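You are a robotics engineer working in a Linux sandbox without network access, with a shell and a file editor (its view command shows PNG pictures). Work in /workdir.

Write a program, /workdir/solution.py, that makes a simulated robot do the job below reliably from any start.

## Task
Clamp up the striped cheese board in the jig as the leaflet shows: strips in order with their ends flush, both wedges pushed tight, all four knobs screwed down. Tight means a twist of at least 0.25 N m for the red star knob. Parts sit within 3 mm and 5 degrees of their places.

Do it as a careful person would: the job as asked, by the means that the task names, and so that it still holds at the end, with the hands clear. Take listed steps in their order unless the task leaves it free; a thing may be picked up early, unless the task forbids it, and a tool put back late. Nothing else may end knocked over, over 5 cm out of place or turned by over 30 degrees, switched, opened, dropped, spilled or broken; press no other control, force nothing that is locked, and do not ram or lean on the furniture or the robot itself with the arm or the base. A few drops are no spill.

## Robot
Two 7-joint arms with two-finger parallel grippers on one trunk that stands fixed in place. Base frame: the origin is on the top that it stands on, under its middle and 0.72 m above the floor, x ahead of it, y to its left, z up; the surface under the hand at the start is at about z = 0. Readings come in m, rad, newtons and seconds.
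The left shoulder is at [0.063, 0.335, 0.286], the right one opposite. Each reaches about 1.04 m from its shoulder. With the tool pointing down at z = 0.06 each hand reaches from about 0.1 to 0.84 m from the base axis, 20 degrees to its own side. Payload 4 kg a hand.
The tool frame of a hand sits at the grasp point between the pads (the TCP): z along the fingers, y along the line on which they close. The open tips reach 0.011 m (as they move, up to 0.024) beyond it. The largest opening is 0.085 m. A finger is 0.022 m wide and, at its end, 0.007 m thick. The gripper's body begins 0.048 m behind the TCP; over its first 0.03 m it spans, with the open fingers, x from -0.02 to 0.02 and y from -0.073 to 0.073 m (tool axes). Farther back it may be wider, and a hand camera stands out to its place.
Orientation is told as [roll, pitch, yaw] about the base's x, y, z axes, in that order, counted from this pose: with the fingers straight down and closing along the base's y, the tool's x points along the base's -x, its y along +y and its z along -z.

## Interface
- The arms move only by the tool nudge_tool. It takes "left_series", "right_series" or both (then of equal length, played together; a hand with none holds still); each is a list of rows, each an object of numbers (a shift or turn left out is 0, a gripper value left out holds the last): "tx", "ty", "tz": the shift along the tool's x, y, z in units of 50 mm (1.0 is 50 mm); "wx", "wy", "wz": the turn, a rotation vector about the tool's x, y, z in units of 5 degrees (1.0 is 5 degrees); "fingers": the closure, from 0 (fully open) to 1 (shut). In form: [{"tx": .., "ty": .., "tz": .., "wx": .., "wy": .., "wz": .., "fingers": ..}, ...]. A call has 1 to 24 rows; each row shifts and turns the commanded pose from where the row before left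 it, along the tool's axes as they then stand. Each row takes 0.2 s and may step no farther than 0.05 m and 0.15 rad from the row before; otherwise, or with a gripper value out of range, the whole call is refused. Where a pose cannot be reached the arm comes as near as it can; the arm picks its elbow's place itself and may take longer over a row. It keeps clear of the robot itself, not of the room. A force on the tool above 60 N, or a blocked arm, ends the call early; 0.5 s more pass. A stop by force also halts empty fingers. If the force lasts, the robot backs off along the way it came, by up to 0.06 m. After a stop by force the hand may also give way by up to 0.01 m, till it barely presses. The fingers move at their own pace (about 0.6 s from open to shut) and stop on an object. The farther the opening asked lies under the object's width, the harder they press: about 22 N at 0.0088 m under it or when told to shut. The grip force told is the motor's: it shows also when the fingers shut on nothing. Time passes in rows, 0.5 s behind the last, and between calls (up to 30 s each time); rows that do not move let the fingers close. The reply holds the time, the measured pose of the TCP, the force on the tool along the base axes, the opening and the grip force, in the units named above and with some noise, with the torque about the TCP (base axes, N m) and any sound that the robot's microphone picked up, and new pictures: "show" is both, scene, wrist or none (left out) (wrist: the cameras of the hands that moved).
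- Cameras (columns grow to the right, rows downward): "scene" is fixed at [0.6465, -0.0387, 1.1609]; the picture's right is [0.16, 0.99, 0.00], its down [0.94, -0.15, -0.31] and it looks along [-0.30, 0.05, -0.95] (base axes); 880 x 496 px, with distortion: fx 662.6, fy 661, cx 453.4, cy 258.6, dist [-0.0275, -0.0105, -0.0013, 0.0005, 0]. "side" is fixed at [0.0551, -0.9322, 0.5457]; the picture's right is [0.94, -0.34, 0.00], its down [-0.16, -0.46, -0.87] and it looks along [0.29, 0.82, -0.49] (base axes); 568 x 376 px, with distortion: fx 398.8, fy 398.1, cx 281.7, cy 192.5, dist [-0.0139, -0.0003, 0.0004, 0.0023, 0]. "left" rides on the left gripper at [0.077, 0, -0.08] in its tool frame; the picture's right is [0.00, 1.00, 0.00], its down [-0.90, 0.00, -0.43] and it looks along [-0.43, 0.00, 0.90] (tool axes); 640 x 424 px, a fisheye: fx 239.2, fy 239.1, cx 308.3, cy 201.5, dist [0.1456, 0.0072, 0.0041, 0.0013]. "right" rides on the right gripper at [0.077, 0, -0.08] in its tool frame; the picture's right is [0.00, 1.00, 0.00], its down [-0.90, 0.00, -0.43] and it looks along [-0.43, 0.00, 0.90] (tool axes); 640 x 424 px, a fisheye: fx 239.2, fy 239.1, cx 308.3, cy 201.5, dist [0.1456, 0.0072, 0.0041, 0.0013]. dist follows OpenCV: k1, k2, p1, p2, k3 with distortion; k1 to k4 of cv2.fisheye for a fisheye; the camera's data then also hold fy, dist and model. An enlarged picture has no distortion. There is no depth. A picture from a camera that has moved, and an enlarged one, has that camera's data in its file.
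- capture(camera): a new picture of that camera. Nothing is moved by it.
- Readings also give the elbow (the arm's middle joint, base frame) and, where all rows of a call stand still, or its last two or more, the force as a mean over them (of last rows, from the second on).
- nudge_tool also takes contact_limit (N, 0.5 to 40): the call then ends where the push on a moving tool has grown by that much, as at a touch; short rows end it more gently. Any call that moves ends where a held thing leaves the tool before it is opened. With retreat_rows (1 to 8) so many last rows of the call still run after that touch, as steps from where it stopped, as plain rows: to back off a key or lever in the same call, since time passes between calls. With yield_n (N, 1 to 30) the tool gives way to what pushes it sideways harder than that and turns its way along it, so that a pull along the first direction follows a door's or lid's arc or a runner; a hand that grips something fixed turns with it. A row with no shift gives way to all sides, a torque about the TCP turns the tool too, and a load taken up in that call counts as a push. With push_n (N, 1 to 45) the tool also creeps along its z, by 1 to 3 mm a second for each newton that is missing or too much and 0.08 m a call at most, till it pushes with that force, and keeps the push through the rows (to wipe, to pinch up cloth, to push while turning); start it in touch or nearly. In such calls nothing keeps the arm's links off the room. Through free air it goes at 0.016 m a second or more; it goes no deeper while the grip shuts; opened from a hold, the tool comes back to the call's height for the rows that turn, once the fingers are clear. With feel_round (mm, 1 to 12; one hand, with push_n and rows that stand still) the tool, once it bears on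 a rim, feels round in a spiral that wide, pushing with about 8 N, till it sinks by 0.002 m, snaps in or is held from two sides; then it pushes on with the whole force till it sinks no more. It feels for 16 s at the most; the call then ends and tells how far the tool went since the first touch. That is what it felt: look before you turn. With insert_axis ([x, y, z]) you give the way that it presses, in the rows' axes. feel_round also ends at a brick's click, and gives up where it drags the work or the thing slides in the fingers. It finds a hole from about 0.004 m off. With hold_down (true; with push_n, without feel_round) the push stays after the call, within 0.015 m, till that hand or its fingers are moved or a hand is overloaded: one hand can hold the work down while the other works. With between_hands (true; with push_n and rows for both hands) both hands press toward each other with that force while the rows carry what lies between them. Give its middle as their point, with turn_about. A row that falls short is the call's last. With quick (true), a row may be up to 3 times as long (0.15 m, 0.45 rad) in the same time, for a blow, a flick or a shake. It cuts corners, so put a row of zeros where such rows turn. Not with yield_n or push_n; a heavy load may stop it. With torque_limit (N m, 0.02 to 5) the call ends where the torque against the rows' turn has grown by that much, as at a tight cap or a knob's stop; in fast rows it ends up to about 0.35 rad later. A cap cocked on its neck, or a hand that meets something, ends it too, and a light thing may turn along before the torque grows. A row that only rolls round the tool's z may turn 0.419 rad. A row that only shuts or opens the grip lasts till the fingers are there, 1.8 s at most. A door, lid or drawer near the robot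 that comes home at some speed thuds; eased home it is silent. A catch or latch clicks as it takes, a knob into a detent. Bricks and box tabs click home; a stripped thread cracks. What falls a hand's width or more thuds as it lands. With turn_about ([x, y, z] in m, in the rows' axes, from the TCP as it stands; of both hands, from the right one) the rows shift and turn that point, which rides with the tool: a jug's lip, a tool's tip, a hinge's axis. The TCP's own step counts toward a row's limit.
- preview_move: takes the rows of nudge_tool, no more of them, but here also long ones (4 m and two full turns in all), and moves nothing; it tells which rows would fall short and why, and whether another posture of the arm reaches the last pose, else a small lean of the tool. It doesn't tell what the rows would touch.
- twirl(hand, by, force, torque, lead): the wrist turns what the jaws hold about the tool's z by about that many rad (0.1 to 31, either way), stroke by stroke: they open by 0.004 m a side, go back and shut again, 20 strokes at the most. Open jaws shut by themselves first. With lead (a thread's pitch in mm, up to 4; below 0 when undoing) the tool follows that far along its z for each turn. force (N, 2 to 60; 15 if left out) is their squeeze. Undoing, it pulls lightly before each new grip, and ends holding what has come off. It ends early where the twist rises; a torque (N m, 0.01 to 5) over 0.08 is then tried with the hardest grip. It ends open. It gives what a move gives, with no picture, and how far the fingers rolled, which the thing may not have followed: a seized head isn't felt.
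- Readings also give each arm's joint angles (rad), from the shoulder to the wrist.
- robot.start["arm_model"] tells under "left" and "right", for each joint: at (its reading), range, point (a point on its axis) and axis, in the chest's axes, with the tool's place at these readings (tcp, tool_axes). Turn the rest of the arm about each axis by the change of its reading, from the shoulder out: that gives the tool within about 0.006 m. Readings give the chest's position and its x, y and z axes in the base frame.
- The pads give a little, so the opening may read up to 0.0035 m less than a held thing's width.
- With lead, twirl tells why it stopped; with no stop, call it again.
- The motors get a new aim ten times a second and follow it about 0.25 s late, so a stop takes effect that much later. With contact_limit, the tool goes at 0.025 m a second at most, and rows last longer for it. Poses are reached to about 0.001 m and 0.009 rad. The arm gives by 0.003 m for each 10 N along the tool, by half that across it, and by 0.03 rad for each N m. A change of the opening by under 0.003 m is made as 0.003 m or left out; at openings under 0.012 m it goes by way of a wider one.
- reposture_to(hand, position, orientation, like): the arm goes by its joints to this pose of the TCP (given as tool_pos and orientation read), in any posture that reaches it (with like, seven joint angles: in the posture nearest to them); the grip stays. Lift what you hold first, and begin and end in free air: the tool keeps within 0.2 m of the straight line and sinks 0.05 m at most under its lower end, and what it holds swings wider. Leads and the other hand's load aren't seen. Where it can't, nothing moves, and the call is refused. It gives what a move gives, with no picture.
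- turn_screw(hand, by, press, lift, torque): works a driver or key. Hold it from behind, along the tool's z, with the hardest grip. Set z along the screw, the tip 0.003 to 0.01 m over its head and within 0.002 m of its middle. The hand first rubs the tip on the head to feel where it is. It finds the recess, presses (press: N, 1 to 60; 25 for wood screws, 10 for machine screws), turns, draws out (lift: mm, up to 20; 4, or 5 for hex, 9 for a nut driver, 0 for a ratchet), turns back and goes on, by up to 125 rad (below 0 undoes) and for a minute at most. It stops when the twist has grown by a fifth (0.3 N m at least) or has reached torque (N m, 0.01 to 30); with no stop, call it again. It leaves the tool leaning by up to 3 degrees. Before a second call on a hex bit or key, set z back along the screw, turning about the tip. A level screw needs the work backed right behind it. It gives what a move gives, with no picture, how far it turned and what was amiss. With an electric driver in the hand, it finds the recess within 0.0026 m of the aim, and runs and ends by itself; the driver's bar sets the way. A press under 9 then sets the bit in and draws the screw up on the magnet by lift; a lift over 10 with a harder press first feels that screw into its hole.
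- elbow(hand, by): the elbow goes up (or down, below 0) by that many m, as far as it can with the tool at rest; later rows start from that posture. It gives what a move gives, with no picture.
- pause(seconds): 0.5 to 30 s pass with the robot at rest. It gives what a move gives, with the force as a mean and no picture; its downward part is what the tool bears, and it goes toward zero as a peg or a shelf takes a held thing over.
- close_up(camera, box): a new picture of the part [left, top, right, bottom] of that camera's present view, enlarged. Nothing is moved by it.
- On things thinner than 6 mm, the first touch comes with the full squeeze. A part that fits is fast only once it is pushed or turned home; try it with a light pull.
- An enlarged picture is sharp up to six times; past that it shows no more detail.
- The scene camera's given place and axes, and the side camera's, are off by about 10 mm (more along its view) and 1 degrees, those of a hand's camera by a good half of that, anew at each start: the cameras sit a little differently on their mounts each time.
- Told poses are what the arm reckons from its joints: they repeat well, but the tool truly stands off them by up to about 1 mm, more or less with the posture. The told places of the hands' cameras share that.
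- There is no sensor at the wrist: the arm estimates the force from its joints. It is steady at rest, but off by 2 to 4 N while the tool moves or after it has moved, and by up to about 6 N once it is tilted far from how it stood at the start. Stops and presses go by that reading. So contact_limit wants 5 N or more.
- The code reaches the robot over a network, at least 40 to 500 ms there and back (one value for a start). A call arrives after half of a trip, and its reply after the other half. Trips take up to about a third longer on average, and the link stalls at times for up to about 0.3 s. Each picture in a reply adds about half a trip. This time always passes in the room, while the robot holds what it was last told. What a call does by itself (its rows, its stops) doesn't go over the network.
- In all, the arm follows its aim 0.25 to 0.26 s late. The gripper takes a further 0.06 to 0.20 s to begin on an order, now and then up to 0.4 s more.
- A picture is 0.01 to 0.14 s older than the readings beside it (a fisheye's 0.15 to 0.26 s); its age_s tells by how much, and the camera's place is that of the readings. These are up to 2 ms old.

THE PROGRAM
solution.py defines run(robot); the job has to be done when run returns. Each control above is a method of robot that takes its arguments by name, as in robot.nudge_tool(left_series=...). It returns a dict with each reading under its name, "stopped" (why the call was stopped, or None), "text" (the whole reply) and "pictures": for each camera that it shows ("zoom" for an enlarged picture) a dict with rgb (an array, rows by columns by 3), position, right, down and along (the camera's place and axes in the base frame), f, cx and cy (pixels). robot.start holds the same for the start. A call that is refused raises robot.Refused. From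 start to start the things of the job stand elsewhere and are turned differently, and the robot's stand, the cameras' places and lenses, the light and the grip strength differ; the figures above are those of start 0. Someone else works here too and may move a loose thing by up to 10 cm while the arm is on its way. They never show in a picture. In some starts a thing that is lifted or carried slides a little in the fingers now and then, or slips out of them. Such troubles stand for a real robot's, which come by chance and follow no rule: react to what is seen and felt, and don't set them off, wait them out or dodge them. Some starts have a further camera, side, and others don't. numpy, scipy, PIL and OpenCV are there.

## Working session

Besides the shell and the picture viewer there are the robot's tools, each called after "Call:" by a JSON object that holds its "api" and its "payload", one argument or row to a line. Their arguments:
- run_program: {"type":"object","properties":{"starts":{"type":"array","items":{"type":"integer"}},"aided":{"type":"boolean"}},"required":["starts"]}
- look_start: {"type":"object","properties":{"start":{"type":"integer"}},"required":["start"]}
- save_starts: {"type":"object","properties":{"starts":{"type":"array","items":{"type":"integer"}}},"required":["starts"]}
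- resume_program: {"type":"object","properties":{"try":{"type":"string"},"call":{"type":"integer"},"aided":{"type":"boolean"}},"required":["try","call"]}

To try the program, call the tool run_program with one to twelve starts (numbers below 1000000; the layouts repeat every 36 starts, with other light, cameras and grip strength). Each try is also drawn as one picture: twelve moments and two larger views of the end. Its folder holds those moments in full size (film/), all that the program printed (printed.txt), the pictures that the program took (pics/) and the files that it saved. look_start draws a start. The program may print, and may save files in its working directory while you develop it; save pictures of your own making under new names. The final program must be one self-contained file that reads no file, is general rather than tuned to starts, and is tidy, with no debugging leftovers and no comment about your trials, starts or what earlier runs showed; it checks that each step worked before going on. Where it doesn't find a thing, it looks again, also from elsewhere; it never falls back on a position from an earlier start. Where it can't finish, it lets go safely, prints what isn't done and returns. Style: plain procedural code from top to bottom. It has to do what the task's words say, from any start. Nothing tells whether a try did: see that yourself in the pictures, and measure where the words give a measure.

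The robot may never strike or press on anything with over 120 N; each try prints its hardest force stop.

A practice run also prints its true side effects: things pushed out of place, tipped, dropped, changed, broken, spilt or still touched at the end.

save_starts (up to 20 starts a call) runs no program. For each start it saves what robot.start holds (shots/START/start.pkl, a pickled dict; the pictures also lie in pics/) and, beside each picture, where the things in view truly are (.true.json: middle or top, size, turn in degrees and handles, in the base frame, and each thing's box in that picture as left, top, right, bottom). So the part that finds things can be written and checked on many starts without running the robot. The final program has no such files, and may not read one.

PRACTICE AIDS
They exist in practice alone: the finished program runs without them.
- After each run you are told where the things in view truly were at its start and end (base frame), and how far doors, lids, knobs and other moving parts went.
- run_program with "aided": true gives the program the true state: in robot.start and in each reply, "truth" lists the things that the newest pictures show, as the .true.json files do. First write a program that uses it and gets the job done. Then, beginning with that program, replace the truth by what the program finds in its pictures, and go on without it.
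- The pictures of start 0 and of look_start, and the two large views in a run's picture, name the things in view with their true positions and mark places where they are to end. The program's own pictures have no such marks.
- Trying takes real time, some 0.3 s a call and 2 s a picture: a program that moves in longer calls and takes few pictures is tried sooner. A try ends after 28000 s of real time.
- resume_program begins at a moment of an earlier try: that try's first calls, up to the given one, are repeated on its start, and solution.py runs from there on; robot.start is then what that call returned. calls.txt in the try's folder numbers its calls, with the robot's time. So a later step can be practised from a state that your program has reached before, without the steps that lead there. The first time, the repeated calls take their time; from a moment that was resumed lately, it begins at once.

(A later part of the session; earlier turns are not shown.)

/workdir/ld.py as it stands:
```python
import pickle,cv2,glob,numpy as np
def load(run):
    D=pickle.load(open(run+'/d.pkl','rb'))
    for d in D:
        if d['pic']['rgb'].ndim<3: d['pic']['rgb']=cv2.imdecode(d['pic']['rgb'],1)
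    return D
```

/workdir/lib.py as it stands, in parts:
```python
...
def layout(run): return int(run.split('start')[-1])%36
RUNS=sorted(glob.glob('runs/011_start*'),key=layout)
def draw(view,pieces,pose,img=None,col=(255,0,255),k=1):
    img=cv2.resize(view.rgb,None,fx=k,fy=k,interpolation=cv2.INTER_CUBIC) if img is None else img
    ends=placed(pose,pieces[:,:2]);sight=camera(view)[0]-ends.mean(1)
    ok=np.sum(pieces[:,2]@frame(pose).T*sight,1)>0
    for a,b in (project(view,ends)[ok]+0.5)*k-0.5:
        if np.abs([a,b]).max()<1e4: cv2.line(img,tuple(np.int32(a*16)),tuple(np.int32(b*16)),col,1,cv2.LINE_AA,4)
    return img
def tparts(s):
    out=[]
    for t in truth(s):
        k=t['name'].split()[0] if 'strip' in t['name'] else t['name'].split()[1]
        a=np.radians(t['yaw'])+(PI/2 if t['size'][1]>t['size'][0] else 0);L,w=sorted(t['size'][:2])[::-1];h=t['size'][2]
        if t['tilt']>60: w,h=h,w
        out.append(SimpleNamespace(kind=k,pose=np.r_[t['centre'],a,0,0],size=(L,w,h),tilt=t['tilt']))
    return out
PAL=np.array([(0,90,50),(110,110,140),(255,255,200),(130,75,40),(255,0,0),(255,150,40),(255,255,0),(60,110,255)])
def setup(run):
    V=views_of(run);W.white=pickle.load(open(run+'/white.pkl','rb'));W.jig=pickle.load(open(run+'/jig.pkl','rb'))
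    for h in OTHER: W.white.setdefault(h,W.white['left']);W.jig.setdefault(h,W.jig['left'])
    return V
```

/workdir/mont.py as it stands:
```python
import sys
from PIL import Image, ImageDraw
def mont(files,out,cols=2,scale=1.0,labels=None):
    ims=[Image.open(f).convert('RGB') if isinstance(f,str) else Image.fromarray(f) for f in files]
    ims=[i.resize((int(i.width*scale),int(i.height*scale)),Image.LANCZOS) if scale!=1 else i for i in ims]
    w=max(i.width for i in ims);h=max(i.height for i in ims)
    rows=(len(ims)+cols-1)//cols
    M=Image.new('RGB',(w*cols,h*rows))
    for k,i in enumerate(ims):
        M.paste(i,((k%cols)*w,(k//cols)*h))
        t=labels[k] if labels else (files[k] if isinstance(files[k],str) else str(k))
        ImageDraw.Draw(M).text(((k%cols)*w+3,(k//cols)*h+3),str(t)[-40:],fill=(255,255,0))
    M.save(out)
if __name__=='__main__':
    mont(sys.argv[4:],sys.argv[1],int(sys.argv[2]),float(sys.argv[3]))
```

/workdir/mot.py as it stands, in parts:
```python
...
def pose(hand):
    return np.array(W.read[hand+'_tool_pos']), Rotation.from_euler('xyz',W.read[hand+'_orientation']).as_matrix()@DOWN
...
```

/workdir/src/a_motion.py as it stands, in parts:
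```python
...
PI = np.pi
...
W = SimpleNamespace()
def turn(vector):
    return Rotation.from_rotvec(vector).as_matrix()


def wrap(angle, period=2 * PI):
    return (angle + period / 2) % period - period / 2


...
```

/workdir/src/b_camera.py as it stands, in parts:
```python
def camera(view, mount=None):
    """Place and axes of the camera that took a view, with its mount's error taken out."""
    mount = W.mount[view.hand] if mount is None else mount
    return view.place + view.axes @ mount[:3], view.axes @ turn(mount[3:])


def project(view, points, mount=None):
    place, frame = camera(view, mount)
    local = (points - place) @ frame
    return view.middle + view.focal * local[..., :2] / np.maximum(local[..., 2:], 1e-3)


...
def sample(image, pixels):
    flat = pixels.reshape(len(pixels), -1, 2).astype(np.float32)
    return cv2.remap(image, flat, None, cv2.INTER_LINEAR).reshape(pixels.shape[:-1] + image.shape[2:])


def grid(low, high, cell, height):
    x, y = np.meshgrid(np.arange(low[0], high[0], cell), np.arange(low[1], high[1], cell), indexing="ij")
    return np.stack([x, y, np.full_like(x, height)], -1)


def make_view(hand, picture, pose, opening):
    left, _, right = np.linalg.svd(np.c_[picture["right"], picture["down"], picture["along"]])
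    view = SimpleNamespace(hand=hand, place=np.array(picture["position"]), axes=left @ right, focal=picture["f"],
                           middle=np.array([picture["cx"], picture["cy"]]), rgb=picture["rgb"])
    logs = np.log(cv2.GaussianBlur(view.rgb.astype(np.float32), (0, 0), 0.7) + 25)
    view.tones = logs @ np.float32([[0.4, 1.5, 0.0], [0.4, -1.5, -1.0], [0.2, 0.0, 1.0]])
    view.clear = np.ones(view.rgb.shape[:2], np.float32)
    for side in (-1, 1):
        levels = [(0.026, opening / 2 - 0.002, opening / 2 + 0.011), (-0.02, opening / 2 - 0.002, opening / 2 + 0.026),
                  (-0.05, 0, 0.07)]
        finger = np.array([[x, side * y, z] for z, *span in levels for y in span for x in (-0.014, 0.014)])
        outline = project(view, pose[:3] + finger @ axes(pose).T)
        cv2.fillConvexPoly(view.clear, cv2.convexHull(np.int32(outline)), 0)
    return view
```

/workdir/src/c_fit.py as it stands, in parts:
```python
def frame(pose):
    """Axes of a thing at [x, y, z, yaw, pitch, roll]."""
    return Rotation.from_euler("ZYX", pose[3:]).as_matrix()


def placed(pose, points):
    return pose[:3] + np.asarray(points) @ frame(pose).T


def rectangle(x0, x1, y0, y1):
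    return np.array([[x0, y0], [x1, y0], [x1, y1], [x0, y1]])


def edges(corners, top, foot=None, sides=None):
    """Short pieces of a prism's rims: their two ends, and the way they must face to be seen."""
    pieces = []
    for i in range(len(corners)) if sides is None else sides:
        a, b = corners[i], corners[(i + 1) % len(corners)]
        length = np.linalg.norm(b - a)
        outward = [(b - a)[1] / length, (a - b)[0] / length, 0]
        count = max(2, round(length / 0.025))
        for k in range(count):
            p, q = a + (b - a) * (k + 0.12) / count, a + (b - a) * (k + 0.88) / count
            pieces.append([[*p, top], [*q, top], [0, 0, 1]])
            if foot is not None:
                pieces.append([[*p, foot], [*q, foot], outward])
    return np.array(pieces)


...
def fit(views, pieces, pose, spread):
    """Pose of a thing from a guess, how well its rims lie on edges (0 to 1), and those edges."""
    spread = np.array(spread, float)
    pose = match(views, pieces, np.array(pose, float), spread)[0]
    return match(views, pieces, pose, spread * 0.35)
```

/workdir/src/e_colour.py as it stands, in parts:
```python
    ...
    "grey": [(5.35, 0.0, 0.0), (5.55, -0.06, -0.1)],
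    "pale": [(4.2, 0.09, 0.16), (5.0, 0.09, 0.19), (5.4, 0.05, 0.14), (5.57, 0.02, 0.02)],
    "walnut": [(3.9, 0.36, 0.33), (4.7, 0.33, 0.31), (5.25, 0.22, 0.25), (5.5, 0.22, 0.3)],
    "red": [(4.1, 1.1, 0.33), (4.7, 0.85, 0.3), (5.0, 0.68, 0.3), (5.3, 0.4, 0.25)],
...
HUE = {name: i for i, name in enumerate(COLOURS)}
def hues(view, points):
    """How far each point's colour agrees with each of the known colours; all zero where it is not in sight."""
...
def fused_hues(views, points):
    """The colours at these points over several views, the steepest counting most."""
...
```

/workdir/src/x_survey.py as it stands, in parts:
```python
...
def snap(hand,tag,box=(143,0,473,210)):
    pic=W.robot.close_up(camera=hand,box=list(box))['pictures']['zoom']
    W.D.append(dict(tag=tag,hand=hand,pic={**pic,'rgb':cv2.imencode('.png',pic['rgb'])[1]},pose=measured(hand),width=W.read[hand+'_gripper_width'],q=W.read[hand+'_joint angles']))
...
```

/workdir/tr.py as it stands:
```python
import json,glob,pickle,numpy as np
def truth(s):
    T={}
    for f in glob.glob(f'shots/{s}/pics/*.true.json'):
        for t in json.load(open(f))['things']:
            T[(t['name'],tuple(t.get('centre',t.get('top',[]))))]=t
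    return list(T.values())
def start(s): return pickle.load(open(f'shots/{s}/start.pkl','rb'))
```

View /workdir/v/a.png

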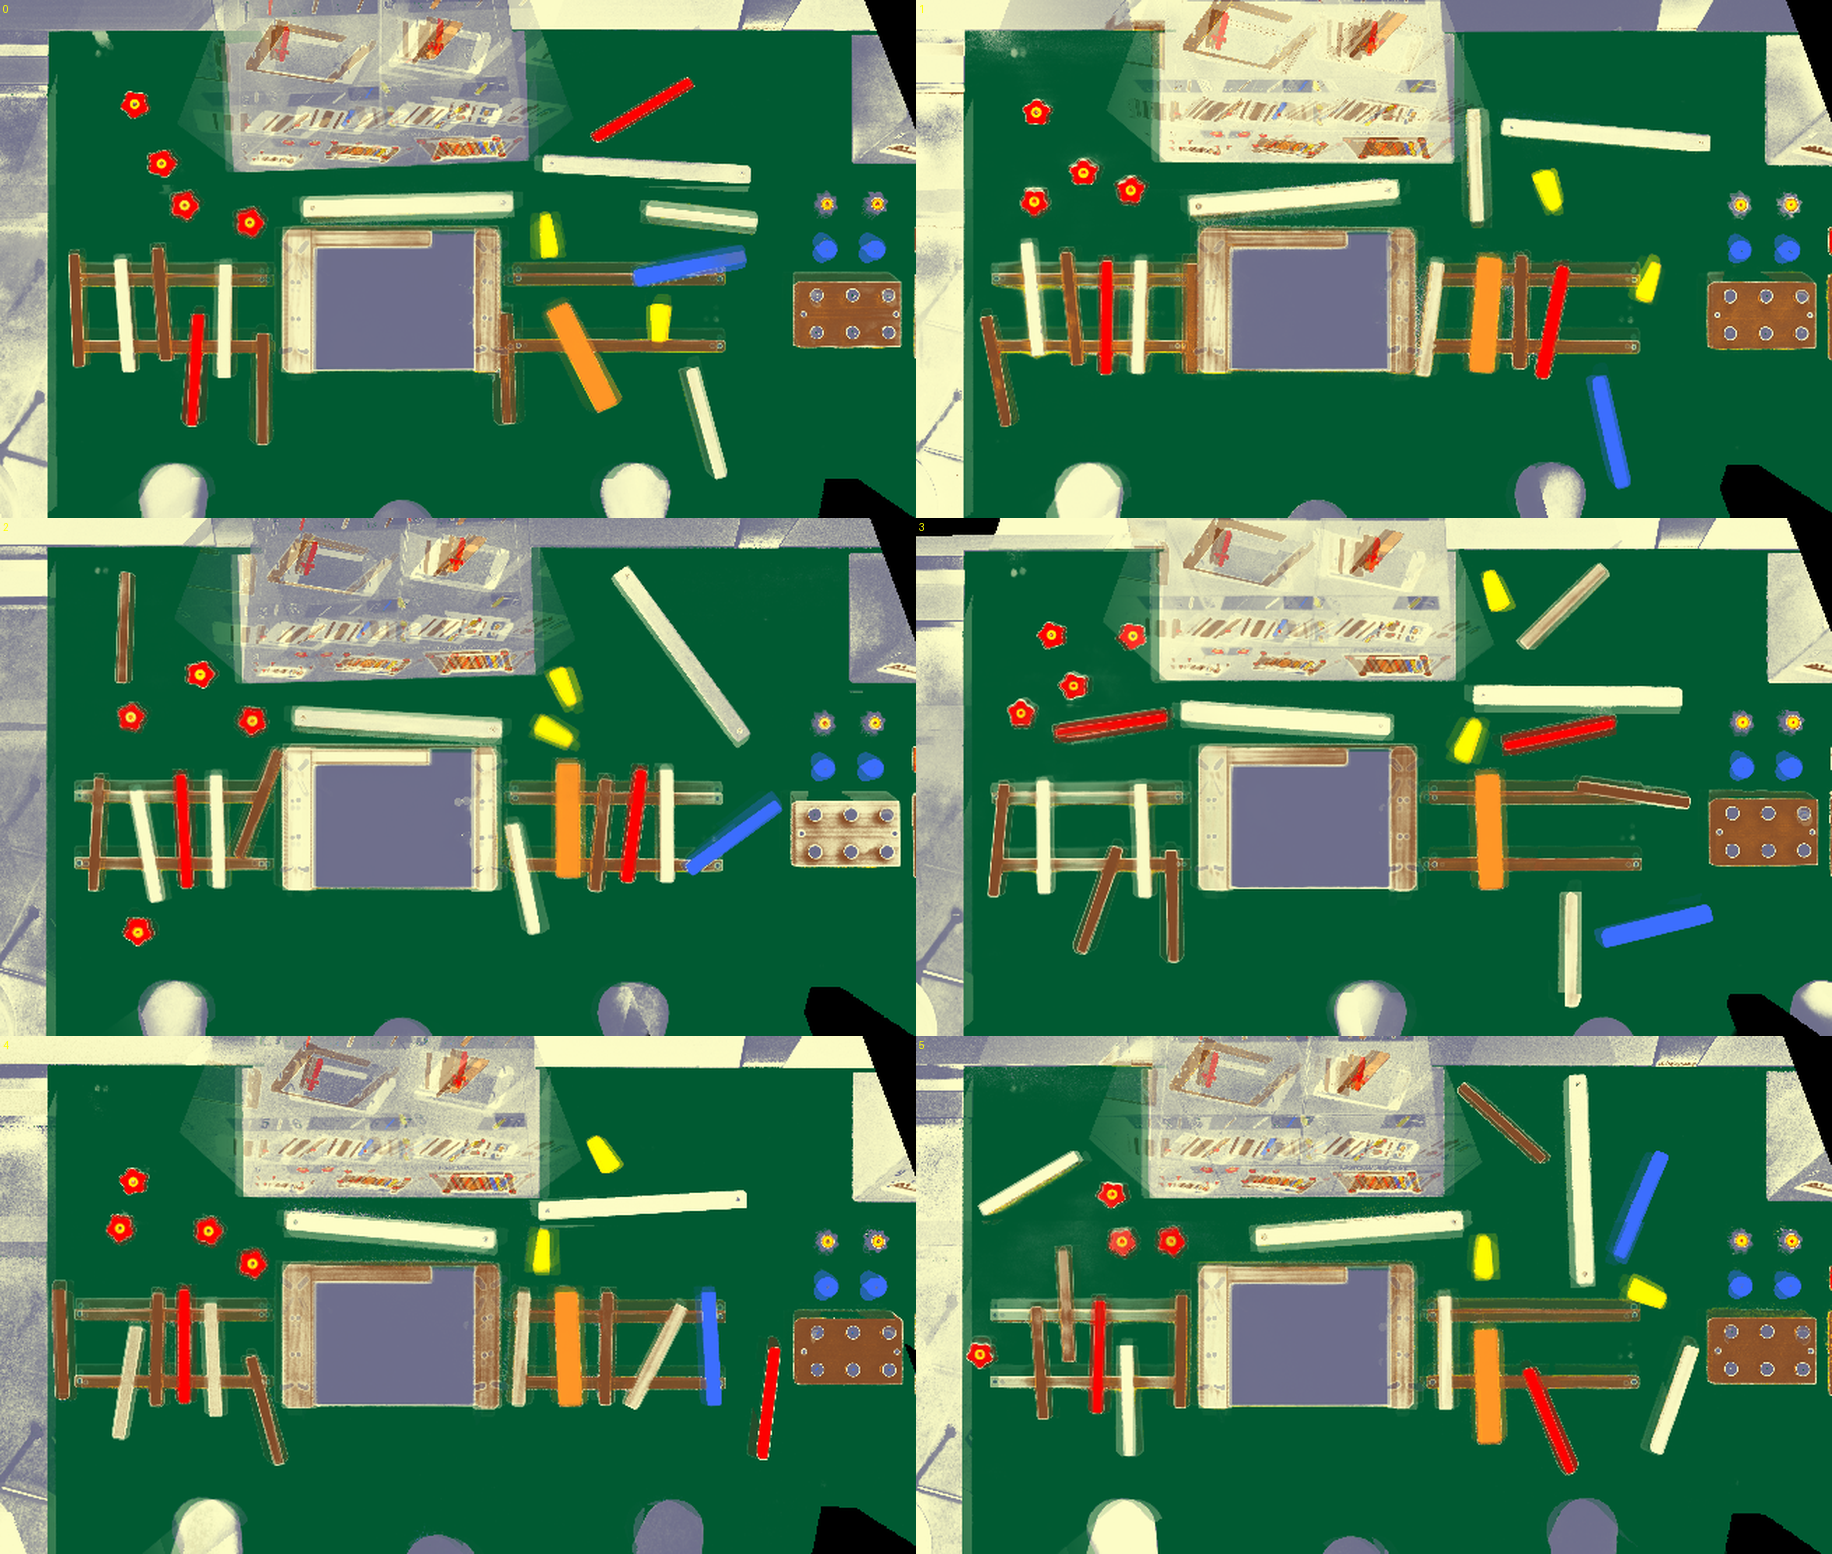

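```bash
cd /workdir && cat > t2.py <<'EOF'
from lib import *
X={'rail':[],'fence':[],'knob':[],'maple':[],'walnut':[]}
for run in RUNS:
    V=setup(run)
    for v in V:
        if v.tag[:2] not in('sv','ca'):continue
        j=W.jig[v.hand]
        def add(k,pose,g):
            px=project(v,placed(pose,g));s=camera(v)[0]-placed(pose,g).mean((0,1))
            if sample(v.clear,px).min()==1 and s[2]/np.linalg.norm(s)>0.8:
                l=np.log(np.median(sample(v.rgb,px).reshape(-1,3),0)/W.white[v.hand]+8);X[k].append((l.mean(),l[0]-l[1],l[1]-l[2]))
        for x in(-0.066,0.031):
            for y in(0.2,-0.45): add('rail',j,grid([x-.002,y],[x+.002,y+0.24],0.002,0.006))
        for y in(0.136,-0.136): add('fence',j,grid([-.05,y-.005],[.05,y+.005],0.002,0.036))
        for p in tparts(layout(run)):
            if p.kind in X: add(p.kind,p.pose,grid([-.06,-.002],[.06,.0021],0.002,p.size[2]/2))
for k,x in X.items():
    x=np.array(x)
    if len(x):
      for lo,hi in((3,4.2),(4.2,4.6),(4.6,4.9),(4.9,5.1),(5.1,5.3),(5.3,5.45),(5.45,6)):
        y=x[(x[:,0]>lo)&(x[:,0]<=hi)]
        if len(y)>1:print(k,lo,hi,len(y),np.percentile(y[:,1:],[10,50,90],axis=0).T.round(2).tolist())
EOF
python3 t2.py
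```

```text
rail 3 4.2 2 [[0.35, 0.38, 0.42], [0.36, 0.38, 0.4]]
rail 4.2 4.6 27 [[0.26, 0.31, 0.45], [0.4, 0.5, 0.61]]
rail 4.6 4.9 36 [[0.2, 0.27, 0.36], [0.33, 0.39, 0.53]]
rail 4.9 5.1 31 [[0.17, 0.22, 0.27], [0.29, 0.37, 0.4]]
rail 5.1 5.3 24 [[0.12, 0.16, 0.19], [0.27, 0.32, 0.36]]
rail 5.3 5.45 14 [[0.08, 0.11, 0.14], [0.2, 0.23, 0.29]]
rail 5.45 6 15 [[0.01, 0.05, 0.07], [0.14, 0.18, 0.26]]
fence 4.6 4.9 4 [[0.14, 0.15, 0.15], [0.24, 0.26, 0.27]]
fence 4.9 5.1 45 [[0.12, 0.15, 0.16], [0.23, 0.26, 0.27]]
fence 5.1 5.3 64 [[0.06, 0.11, 0.12], [0.13, 0.22, 0.24]]
fence 5.3 5.45 62 [[0.06, 0.08, 0.1], [0.12, 0.17, 0.2]]
fence 5.45 6 25 [[0.04, 0.05, 0.07], [0.02, 0.12, 0.16]]
maple 4.9 5.1 10 [[0.09, 0.1, 0.11], [0.22, 0.25, 0.25]]
maple 5.1 5.3 39 [[0.05, 0.1, 0.12], [0.15, 0.25, 0.25]]
maple 5.3 5.45 31 [[0.04, 0.05, 0.08], [0.09, 0.12, 0.18]]
maple 5.45 6 68 [[0.02, 0.04, 0.06], [0.02, 0.09, 0.15]]
walnut 3 4.2 28 [[0.34, 0.38, 0.41], [0.27, 0.31, 0.41]]
walnut 4.2 4.6 40 [[0.31, 0.35, 0.39], [0.27, 0.32, 0.4]]
walnut 4.6 4.9 48 [[0.28, 0.33, 0.36], [0.24, 0.3, 0.37]]
walnut 4.9 5.1 20 [[0.27, 0.29, 0.34], [0.3, 0.34, 0.36]]
walnut 5.1 5.3 12 [[0.21, 0.26, 0.31], [0.22, 0.31, 0.35]]
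walnut 5.3 5.45 2 [[0.13, 0.13, 0.14], [0.17, 0.17, 0.18]]
```

```bash
cd /workdir && cat > t2.py <<'EOF'
from lib import *
D=pickle.load(open('runs/006_start0/d2.pkl','rb'))
ims=[D[i]['pic']['rgb'] for i in (18,19,20,21)]
D=load('runs/009_start0');ims+=[D[i]['pic']['rgb'] for i in (4,5)]
mont(ims,'v/a.png',3,0.8)
EOF
python3 t2.py
```

```text
(no output)
```

View /workdir/v/a.png

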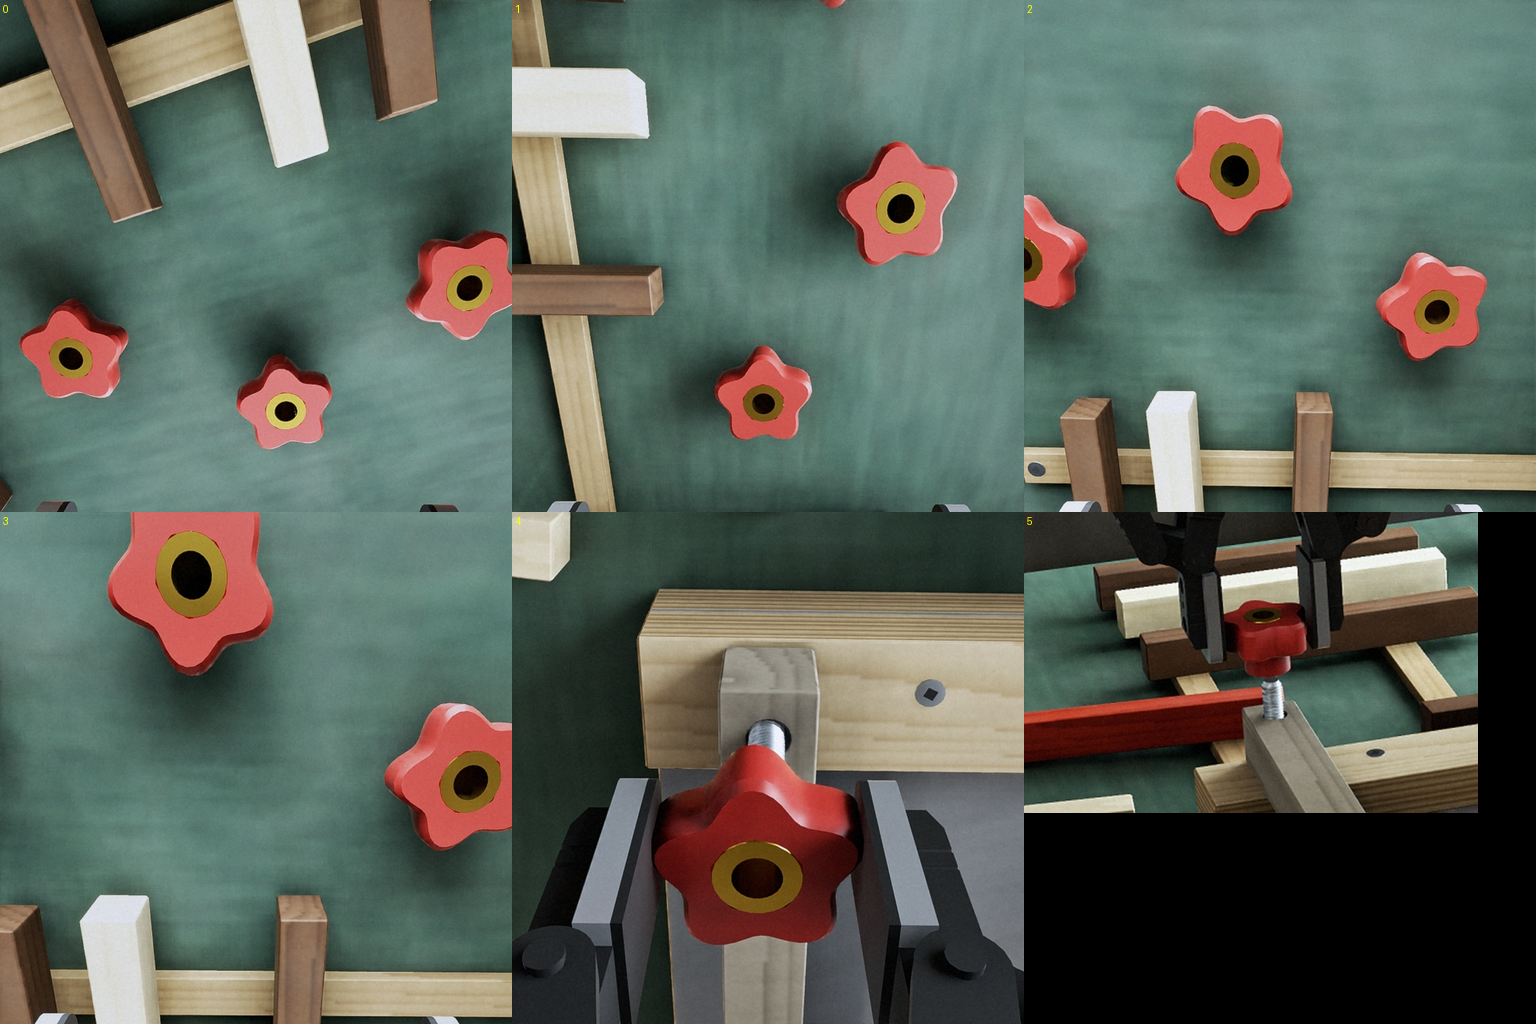

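```bash
cd /workdir && python3 - <<'EOF'
s=open('src/e_colour.py').read()
s=s.replace('''    "pale": [(4.2, 0.09, 0.16), (5.0, 0.09, 0.19), (5.4, 0.05, 0.14), (5.57, 0.02, 0.02)],
''','''    "pale": [(4.2, 0.09, 0.16), (5.1, 0.09, 0.2), (5.4, 0.05, 0.14), (5.57, 0.02, 0.02)],
    "pine": [(4.4, 0.3, 0.54), (4.75, 0.25, 0.44), (5.0, 0.19, 0.38), (5.2, 0.15, 0.34), (5.5, 0.09, 0.27)],
''')
open('src/e_colour.py','w').write(s)
s=open('src/c_fit.py').read()
s=s.replace("count = max(2, round(length / 0.025))","count = max(1 + int(length > 0.009), round(length / 0.025))")
open('src/c_fit.py','w').write(s)
s=open('lib.py').read()
s=s.replace("(255,255,200),(130","(255,255,200),(200,160,200),(130")
open('lib.py','w').write(s)
EOF
cat > src/f_find.py <<'EOF'


# For each kind of part: colour, length, width, height and how many there are.
KINDS = {
    "walnut": ("walnut", 0.160, 0.014, 0.019, 4), "maple": ("pale", 0.160, 0.016, 0.019, 4),
    "padauk": ("red", 0.160, 0.012, 0.019, 2), "cherry": ("cherry", 0.160, 0.030, 0.019, 1),
    "bar": ("blue", 0.160, 0.018, 0.018, 1), "wedge": ("yellow", 0.050, 0.021, 0.032, 2),
    "caul": ("pale", 0.296, 0.022, 0.024, 2), "knob": ("red", 0.038, 0.0365, 0.022, 4),
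}


def ring(radius, count, lobes=0.0):
    angles = np.arange(count) * 2 * PI / count
    return (radius + lobes * np.cos(5 * angles))[:, None] * np.c_[np.cos(angles), np.sin(angles)]


def new_part(kind, pose, on_side=False):
    length, width, height = KINDS[kind][1:4]
    size = np.array([length, height, width] if on_side else [length, width, height])
    return SimpleNamespace(kind=kind, pose=np.array(pose, float), size=size, on_side=on_side, score=0.0)


def part_edges(part):
    """The rims of a part; a wedge's thin end and one lobe of a knob point along its x."""
    x, y, z = part.size / 2
    if part.kind == "knob":
        return np.concatenate([edges(ring(0.0159, 30, 0.0026), z, z - 0.012), edges(ring(0.0079, 12), z), edges(ring(0.0042, 8), z)])
    if part.kind == "wedge" and not part.on_side:
        return edges(np.array([[-x, -y], [x, -0.006], [x, 0.006], [-x, y]]), z, -z)
    pieces = [edges(rectangle(-x, x, -y, y), z, -z), edges(rectangle(-x, x, -y, y), z, -z, [1, 3])]
    if part.kind == "caul" and not part.on_side:
        pieces += [edges(ring(0.0049, 8) + [end, 0], z) for end in (-STUD_Y, STUD_Y)]
    return np.concatenate(pieces)


def probes(part):
    """Points of a part's top face, and groups of points just outside it."""
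    x, y, _ = part.size / 2
    if part.kind == "knob":
        return ring(0.0115, 10, 0.002), [ring(0.026, 10), ring(0.003, 10)]
    y = 0.006 if part.kind == "wedge" else y
    line = np.linspace(0.003 - x, x - 0.003, 13)
    inside = np.array([[a, b] for a in line for b in (-0.55 * y, 0.55 * y)])
    beside = [np.c_[line[1::2], np.full(6, side * (part.size[1] / 2 + 0.005))] for side in (-1, 1)]
    return inside, beside + [np.array([[end * (x + a), 0] for a in (0.005, 0.012, 0.022)]) for end in (-1, 1)]


def own_colour(kind, shares):
    return shares[..., HUE[KINDS[kind][0]]] + (0.4 * shares[..., HUE["pine"]] if kind in ("walnut", "maple") else 0)


def guesses(kind, plane, shares):
    """Places and turns at which the colour map shows something of this kind's colour and outline."""
    cell = plane[1, 0, 0] - plane[0, 0, 0]
    colour = np.pad(own_colour(kind, shares), 100)
    spots = np.argwhere((cv2.blur(colour, (13, 13)) > 0.25) if kind == "knob" else colour > 0.4)
    part = new_part(kind, np.zeros(6))
    inside, outside = probes(part)
    yaws = np.radians(np.arange(0, 72, 12) if kind == "knob" else np.arange(0, 180, 10 if kind == "wedge" else 2))
    flat, index = colour.ravel(), spots @ [colour.shape[1], 1]
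    scores = np.zeros((len(spots), len(yaws)))
    for i, yaw in enumerate(yaws):
        steps = [np.rint(points @ turn([0, 0, yaw])[:2, :2].T / cell).astype(int) @ [colour.shape[1], 1]
                 for points in [inside] + outside]
        scores[:, i] = flat[index[:, None] + steps[0]].mean(1)
        good = scores[:, i] > 0.4
        scores[good, i] -= sum(flat[index[good, None] + step].mean(1) for step in steps[1:]) * 1.2 / len(outside)
    places, turns, best = plane[0, 0, :2] + (spots - 100) * cell, yaws[scores.argmax(1)], scores.max(1)
    found = []
    while len(found) < KINDS[kind][4] + 3 and len(best) and best.max() > 0.35:
        i = best.argmax()
        found.append(np.r_[places[i], plane[0, 0, 2] - part.size[2] / 2, turns[i], 0, 0])
        local = (places - places[i]) @ turn([0, 0, turns[i]])[:2, :2]
        best[np.all(np.abs(local) < part.size[:2] / 2 + [0.01, 0.003], axis=1)] = 0
    return found


def top_colour(part, views):
    inside = probes(part)[0]
    points = placed(part.pose, np.c_[inside, np.full(len(inside), part.size[2] / 2)])
    shares = np.concatenate([hues(view, points[None])[0] for view in views])
    return own_colour(part.kind, shares).sum() / max(shares.sum(), 0.5 * len(inside))


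def best_views(views, point, count):
    middle = np.array(point[:3])[None, None]
    seen = [view for view in views if sample(view.clear, project(view, middle))[0, 0] > 0.99]
    return sorted(seen, key=lambda view: (middle[0, 0] - camera(view)[0])[2] / np.linalg.norm(middle - camera(view)[0]))[:count]


def refine(kind, guess, views):
    """The best fit among the ways in which a part of this kind may lie near the guess."""
    ways = [(0, 0, False)]
    if kind == "wedge":
        ways += [(PI, 0, False), (0, 0, True)]
    elif kind == "bar":
        ways += [(0, -0.35, False), (0, 0.35, False)]
    elif kind != "knob":
        ways += [(0, 0, True)]
    top, parts = guess[2] + KINDS[kind][3] / 2, []
    for yaw, roll, on_side in ways:
        part = new_part(kind, guess + [0, 0, 0, yaw, 0, roll], on_side)
        part.pose[2] = max(top - part.size[2] / 2 - 0.003 * on_side, part.size[2] / 2)
        short = part.size[0] < 0.1
        spread = [0.003, 0.003, 0.004, 0.12 if short else 0.02, 0.025, 0.12 if kind == "bar" else 0.02]
        part.pose, quality, _ = fit(views, part_edges(part), part.pose, spread)
        sunk = max(0.0, part.size[2] / 2 - 0.002 - part.pose[2])
        part.score = quality * min(1.0, top_colour(part, views) / 0.7) * (0.95 if on_side or roll else 1) - 40 * sunk
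        parts.append(part)
    return max(parts, key=lambda part: part.score)


def box_gap(pose, size, points):
    """Distance of points from a box; below zero inside it."""
    over = np.abs((points - pose[:3]) @ frame(pose)) - np.asarray(size) / 2
    return np.linalg.norm(np.maximum(over, 0), axis=-1) + np.minimum(over.max(-1), 0)


def overlap(part, other):
    line = placed(part.pose, np.linspace(-0.45, 0.45, 10)[:, None] * [part.size[0], 0, 0])
    return np.mean(box_gap(other.pose, other.size, line) < 0.001)


def find_parts(views, jig, low, high, kinds=KINDS, height=0.022):
    """The loose parts that the views show within a window of the bench."""
    plane = grid(low, high, 0.002, height)
    shares = fused_hues(views, plane)
    local = (plane - jig[:3]) @ frame(jig)
    x, y = local[..., 0], local[..., 1]
    shares[(np.abs(x) < 0.1) & (np.abs(y) < 0.152) & ((y > 0.111) | (y < -0.121) | (x > 0.08) | (height < 0.03))] = 0
    shares[((x > 0.215) & (np.abs(y) < 0.19)) | (y < -0.66)] = 0
    found = []
    for kind in kinds:
        for guess in guesses(kind, plane, shares):
            near = best_views(views, guess, 4)
            if near:
                found.append(refine(kind, guess, near))
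    parts = []
    for part in sorted(found, key=lambda part: -part.score - 0.15 * (part.kind == "caul")):
        if part.score > 0.3 and all(overlap(part, other) < 0.3 for other in parts):
            parts.append(part)
    return parts
STUD_X,STUD_Y=0.066,0.136
EOF
cat > t.py <<'EOF'
from lib import *
ims=[]
for run in RUNS:
    V=setup(run);j=W.jig['left'];t=time.time()
    SV=[v for v in V if v.tag=='sv']
    P=find_parts(SV,j,[0.04,j[1]-0.68],[0.76,j[1]+0.54]);T=tparts(layout(run));out=[];sc=[]
    for p in P:
        if p.kind=='knob': out.append('k%.2f/%.0f'%(p.score,p.pose[2]*1000));continue
        c=[q for q in T if q.kind==p.kind and np.linalg.norm(q.pose[:2]-p.pose[:2])<0.015]
        if not c: out.append('FALSE %s %s %.2f'%(p.kind,p.pose[:4],p.score));continue
        q=c[0];T=[x for x in T if x is not q];e=p.pose-q.pose;e[3]=wrap(e[3],2*PI if 0 else PI);sc.append(p.score)
        if np.abs(e[:3]).max()>0.003 or abs(e[3])>0.04 or p.on_side!=(q.tilt>60): out.append('%s %s side%d/%d %.2f'%(p.kind,(e*1000).round().astype(int).tolist(),p.on_side,q.tilt,p.score))
    print(layout(run),'%.1fs'%(time.time()-t),'min %.2f'%min(sc),out,'MISS',[(q.kind,q.pose[:2]) for q in T])
EOF
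python3 t.py
```

```text
1 3.9s min 0.45 ['k0.52/12', 'k0.50/11', 'k0.46/11', 'k0.45/11'] MISS []
4 3.9s min 0.46 ['caul [0, 0, 1, 3, 5, 5] side1/0 0.68', 'k0.54/13', 'k0.52/12', 'k0.51/11', 'k0.51/13', 'FALSE maple [0.552 0.168 0.01  1.516] 0.36'] MISS []
7 3.7s min 0.37 ['caul [-1, 2, 0, 6, 3, 0] side1/0 0.54', 'k0.61/11', 'k0.59/10', 'k0.59/11', 'k0.58/12', 'FALSE caul [0.559 0.092 0.011 1.567] 0.33'] MISS []
8 3.7s min 0.50 ['walnut [1, 0, -3, -2, 5, -7] side0/0 0.61', 'k0.56/11', 'k0.55/11', 'k0.48/10', 'k0.48/9'] MISS []
9 3.4s min 0.51 ['k0.59/12', 'k0.56/11', 'k0.55/12', 'k0.49/13'] MISS []
12 3.6s min 0.48 ['caul [0, -1, 0, 9, 3, 4] side1/0 0.65', 'caul [0, -1, 1, 1, 0, 28] side1/0 0.60', 'k0.49/12', 'k0.48/11', 'k0.46/9', 'k0.37/11'] MISS []
16 3.4s min 0.49 ['k0.55/11', 'k0.50/11', 'k0.49/11', 'FALSE caul [ 0.746 -0.283  0.011  1.568] 0.31', 'k0.46/11'] MISS [('maple', array([0.283, 0.446])), ('maple', array([0.316, 0.324]))]
17 3.7s min 0.51 ['caul [0, 0, 2, -3, 17, 107] side1/0 0.61', 'k0.65/12', 'k0.60/11', 'k0.56/11', 'k0.51/11', 'FALSE maple [0.557 0.151 0.01  1.573] 0.42'] MISS [('maple', array([0.564, 0.332]))]
19 3.4s min 0.48 ['k0.60/10', 'k0.55/11', 'k0.54/9', 'k0.53/9'] MISS []
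26 3.6s min 0.45 ['caul [1, 2, 6, 1, 46, 36] side1/0 0.61', 'k0.59/11', 'k0.59/11', 'k0.57/12', 'k0.57/11'] MISS [('maple', array([ 0.343, -0.166]))]
28 3.7s min 0.53 ['k0.53/11', 'k0.52/12', 'k0.52/11', 'k0.48/12'] MISS [('maple', array([ 0.368, -0.165]))]
34 4.1s min 0.52 ['k0.62/12', 'FALSE caul [0.748 0.861 0.009 1.573] 0.33'] MISS []
```

```bash
cd /workdir && cat > t2.py <<'EOF'
from lib import *
run=RUNS[2];V=setup(run);j=W.jig['left']
S=[v for v in V if v.tag in('sv','first') and v.place[0]>0.4]
pc=edges(rectangle(0,0.297,-0.21,0.21),0)
pose=np.r_[j[0]+0.207,j[1],0,0,-np.radians(62),0]
mont([draw(v,pc,pose) for v in S],'v/a.png',3,0.9)
print([v.place for v in S])
EOF
python3 t2.py
```

```text
[array([0.433, 0.259, 0.453]), array([0.592, 0.039, 0.385]), array([0.592, 0.239, 0.385]), array([0.592, 0.439, 0.384]), array([ 0.593, -0.199,  0.385]), array([ 0.593, -0.449,  0.385])]
```

View /workdir/v/a.png

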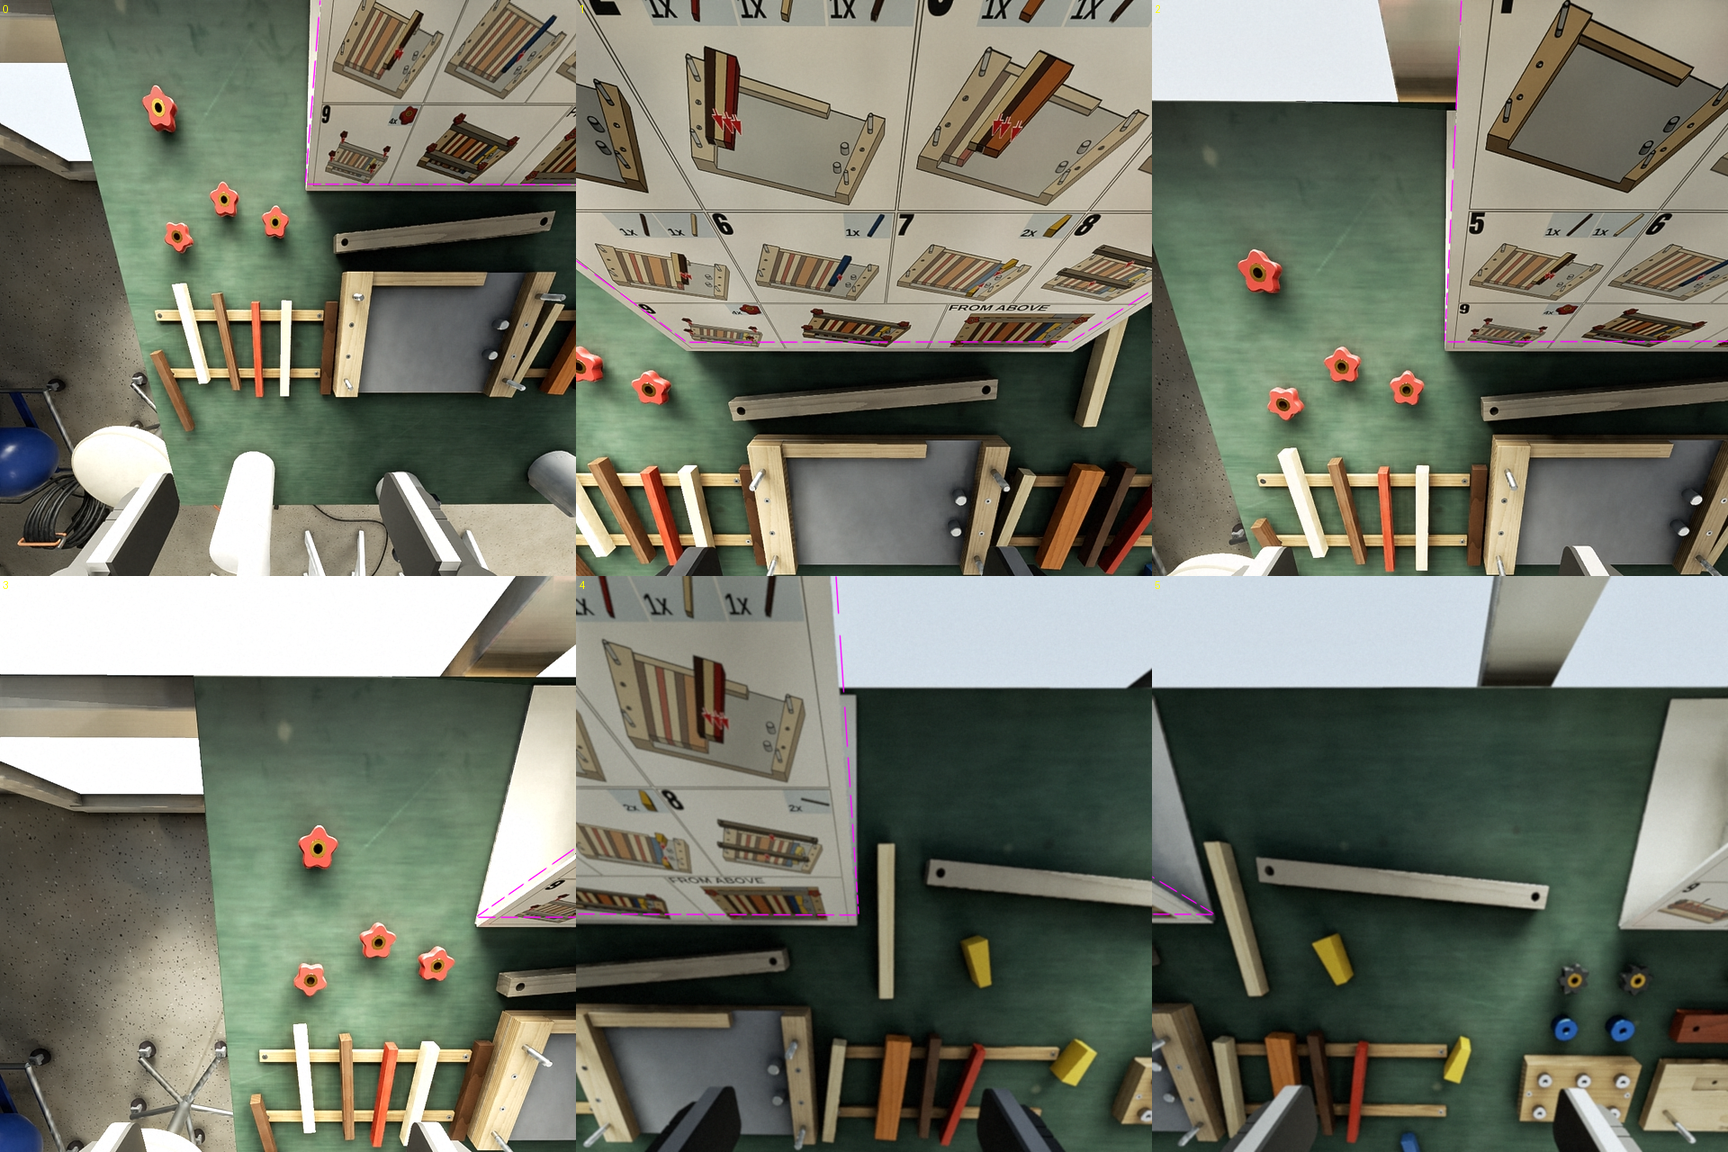

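```bash
cd /workdir && cat > t2.py <<'EOF'
from lib import *
pc=edges(rectangle(0,0.297,-0.21,0.21),0,None,[0,2,3])
for run in RUNS:
    V=setup(run);j=W.jig['left']
    S=[v for v in V if v.tag in('sv','first') and v.place[0]>0.4]
    pose=np.r_[j[0]+0.197,j[1],0,0,-np.radians(70),0]
    p,q,_=fit(S,pc,pose,[0.008,0.008,1e-4,0.03,0.03,1e-4]);print(layout(run),(p[:2]-j[:2])*1000,np.degrees(p[3:5]),round(q,2))
from tr import start
ims=[]
run=RUNS[2];V=setup(run);j=W.jig['left']
for s in (7,28,9):
  for cam in('scene','side'):
    if cam not in start(s)['pictures']: continue
    pic=start(s)['pictures'][cam];W.mount['x']=np.zeros(6)
    v=SimpleNamespace(hand='x',place=np.array(pic['position']),axes=np.c_[pic['right'],pic['down'],pic['along']],focal=pic['f'],middle=np.array([pic['cx'],pic['cy']]),rgb=pic['rgb'])
    ims.append(draw(v,edges(rectangle(0,0.297,-0.21,0.21),0),np.r_[0.348+0.197,0.02,0,0,-np.radians(70),0]))
mont(ims,'v/a.png',3,0.7)
EOF
python3 t2.py
```

```text
1 [191.101   6.372] [  2.395 -69.636] 0.42
4 [189.9    -0.371] [ -2.449 -70.115] 0.37
7 [196.584   0.627] [ -0.166 -65.693] 0.49
8 [197.423   3.347] [  1.938 -70.938] 0.56
9 [190.511   4.895] [  1.513 -69.235] 0.47
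12 [196.122   1.619] [ -0.077 -70.508] 0.49
16 [196.707   0.826] [ -0.128 -67.807] 0.4
17 [196.434  -5.976] [  0.167 -70.416] 0.43
19 [198.454   3.552] [  0.366 -69.454] 0.44
26 [196.163   1.265] [ -0.103 -67.28 ] 0.44
28 [197.131  -5.668] [  0.279 -70.286] 0.4
34 [196.443  -1.888] [  0.033 -70.3  ] 0.52
```

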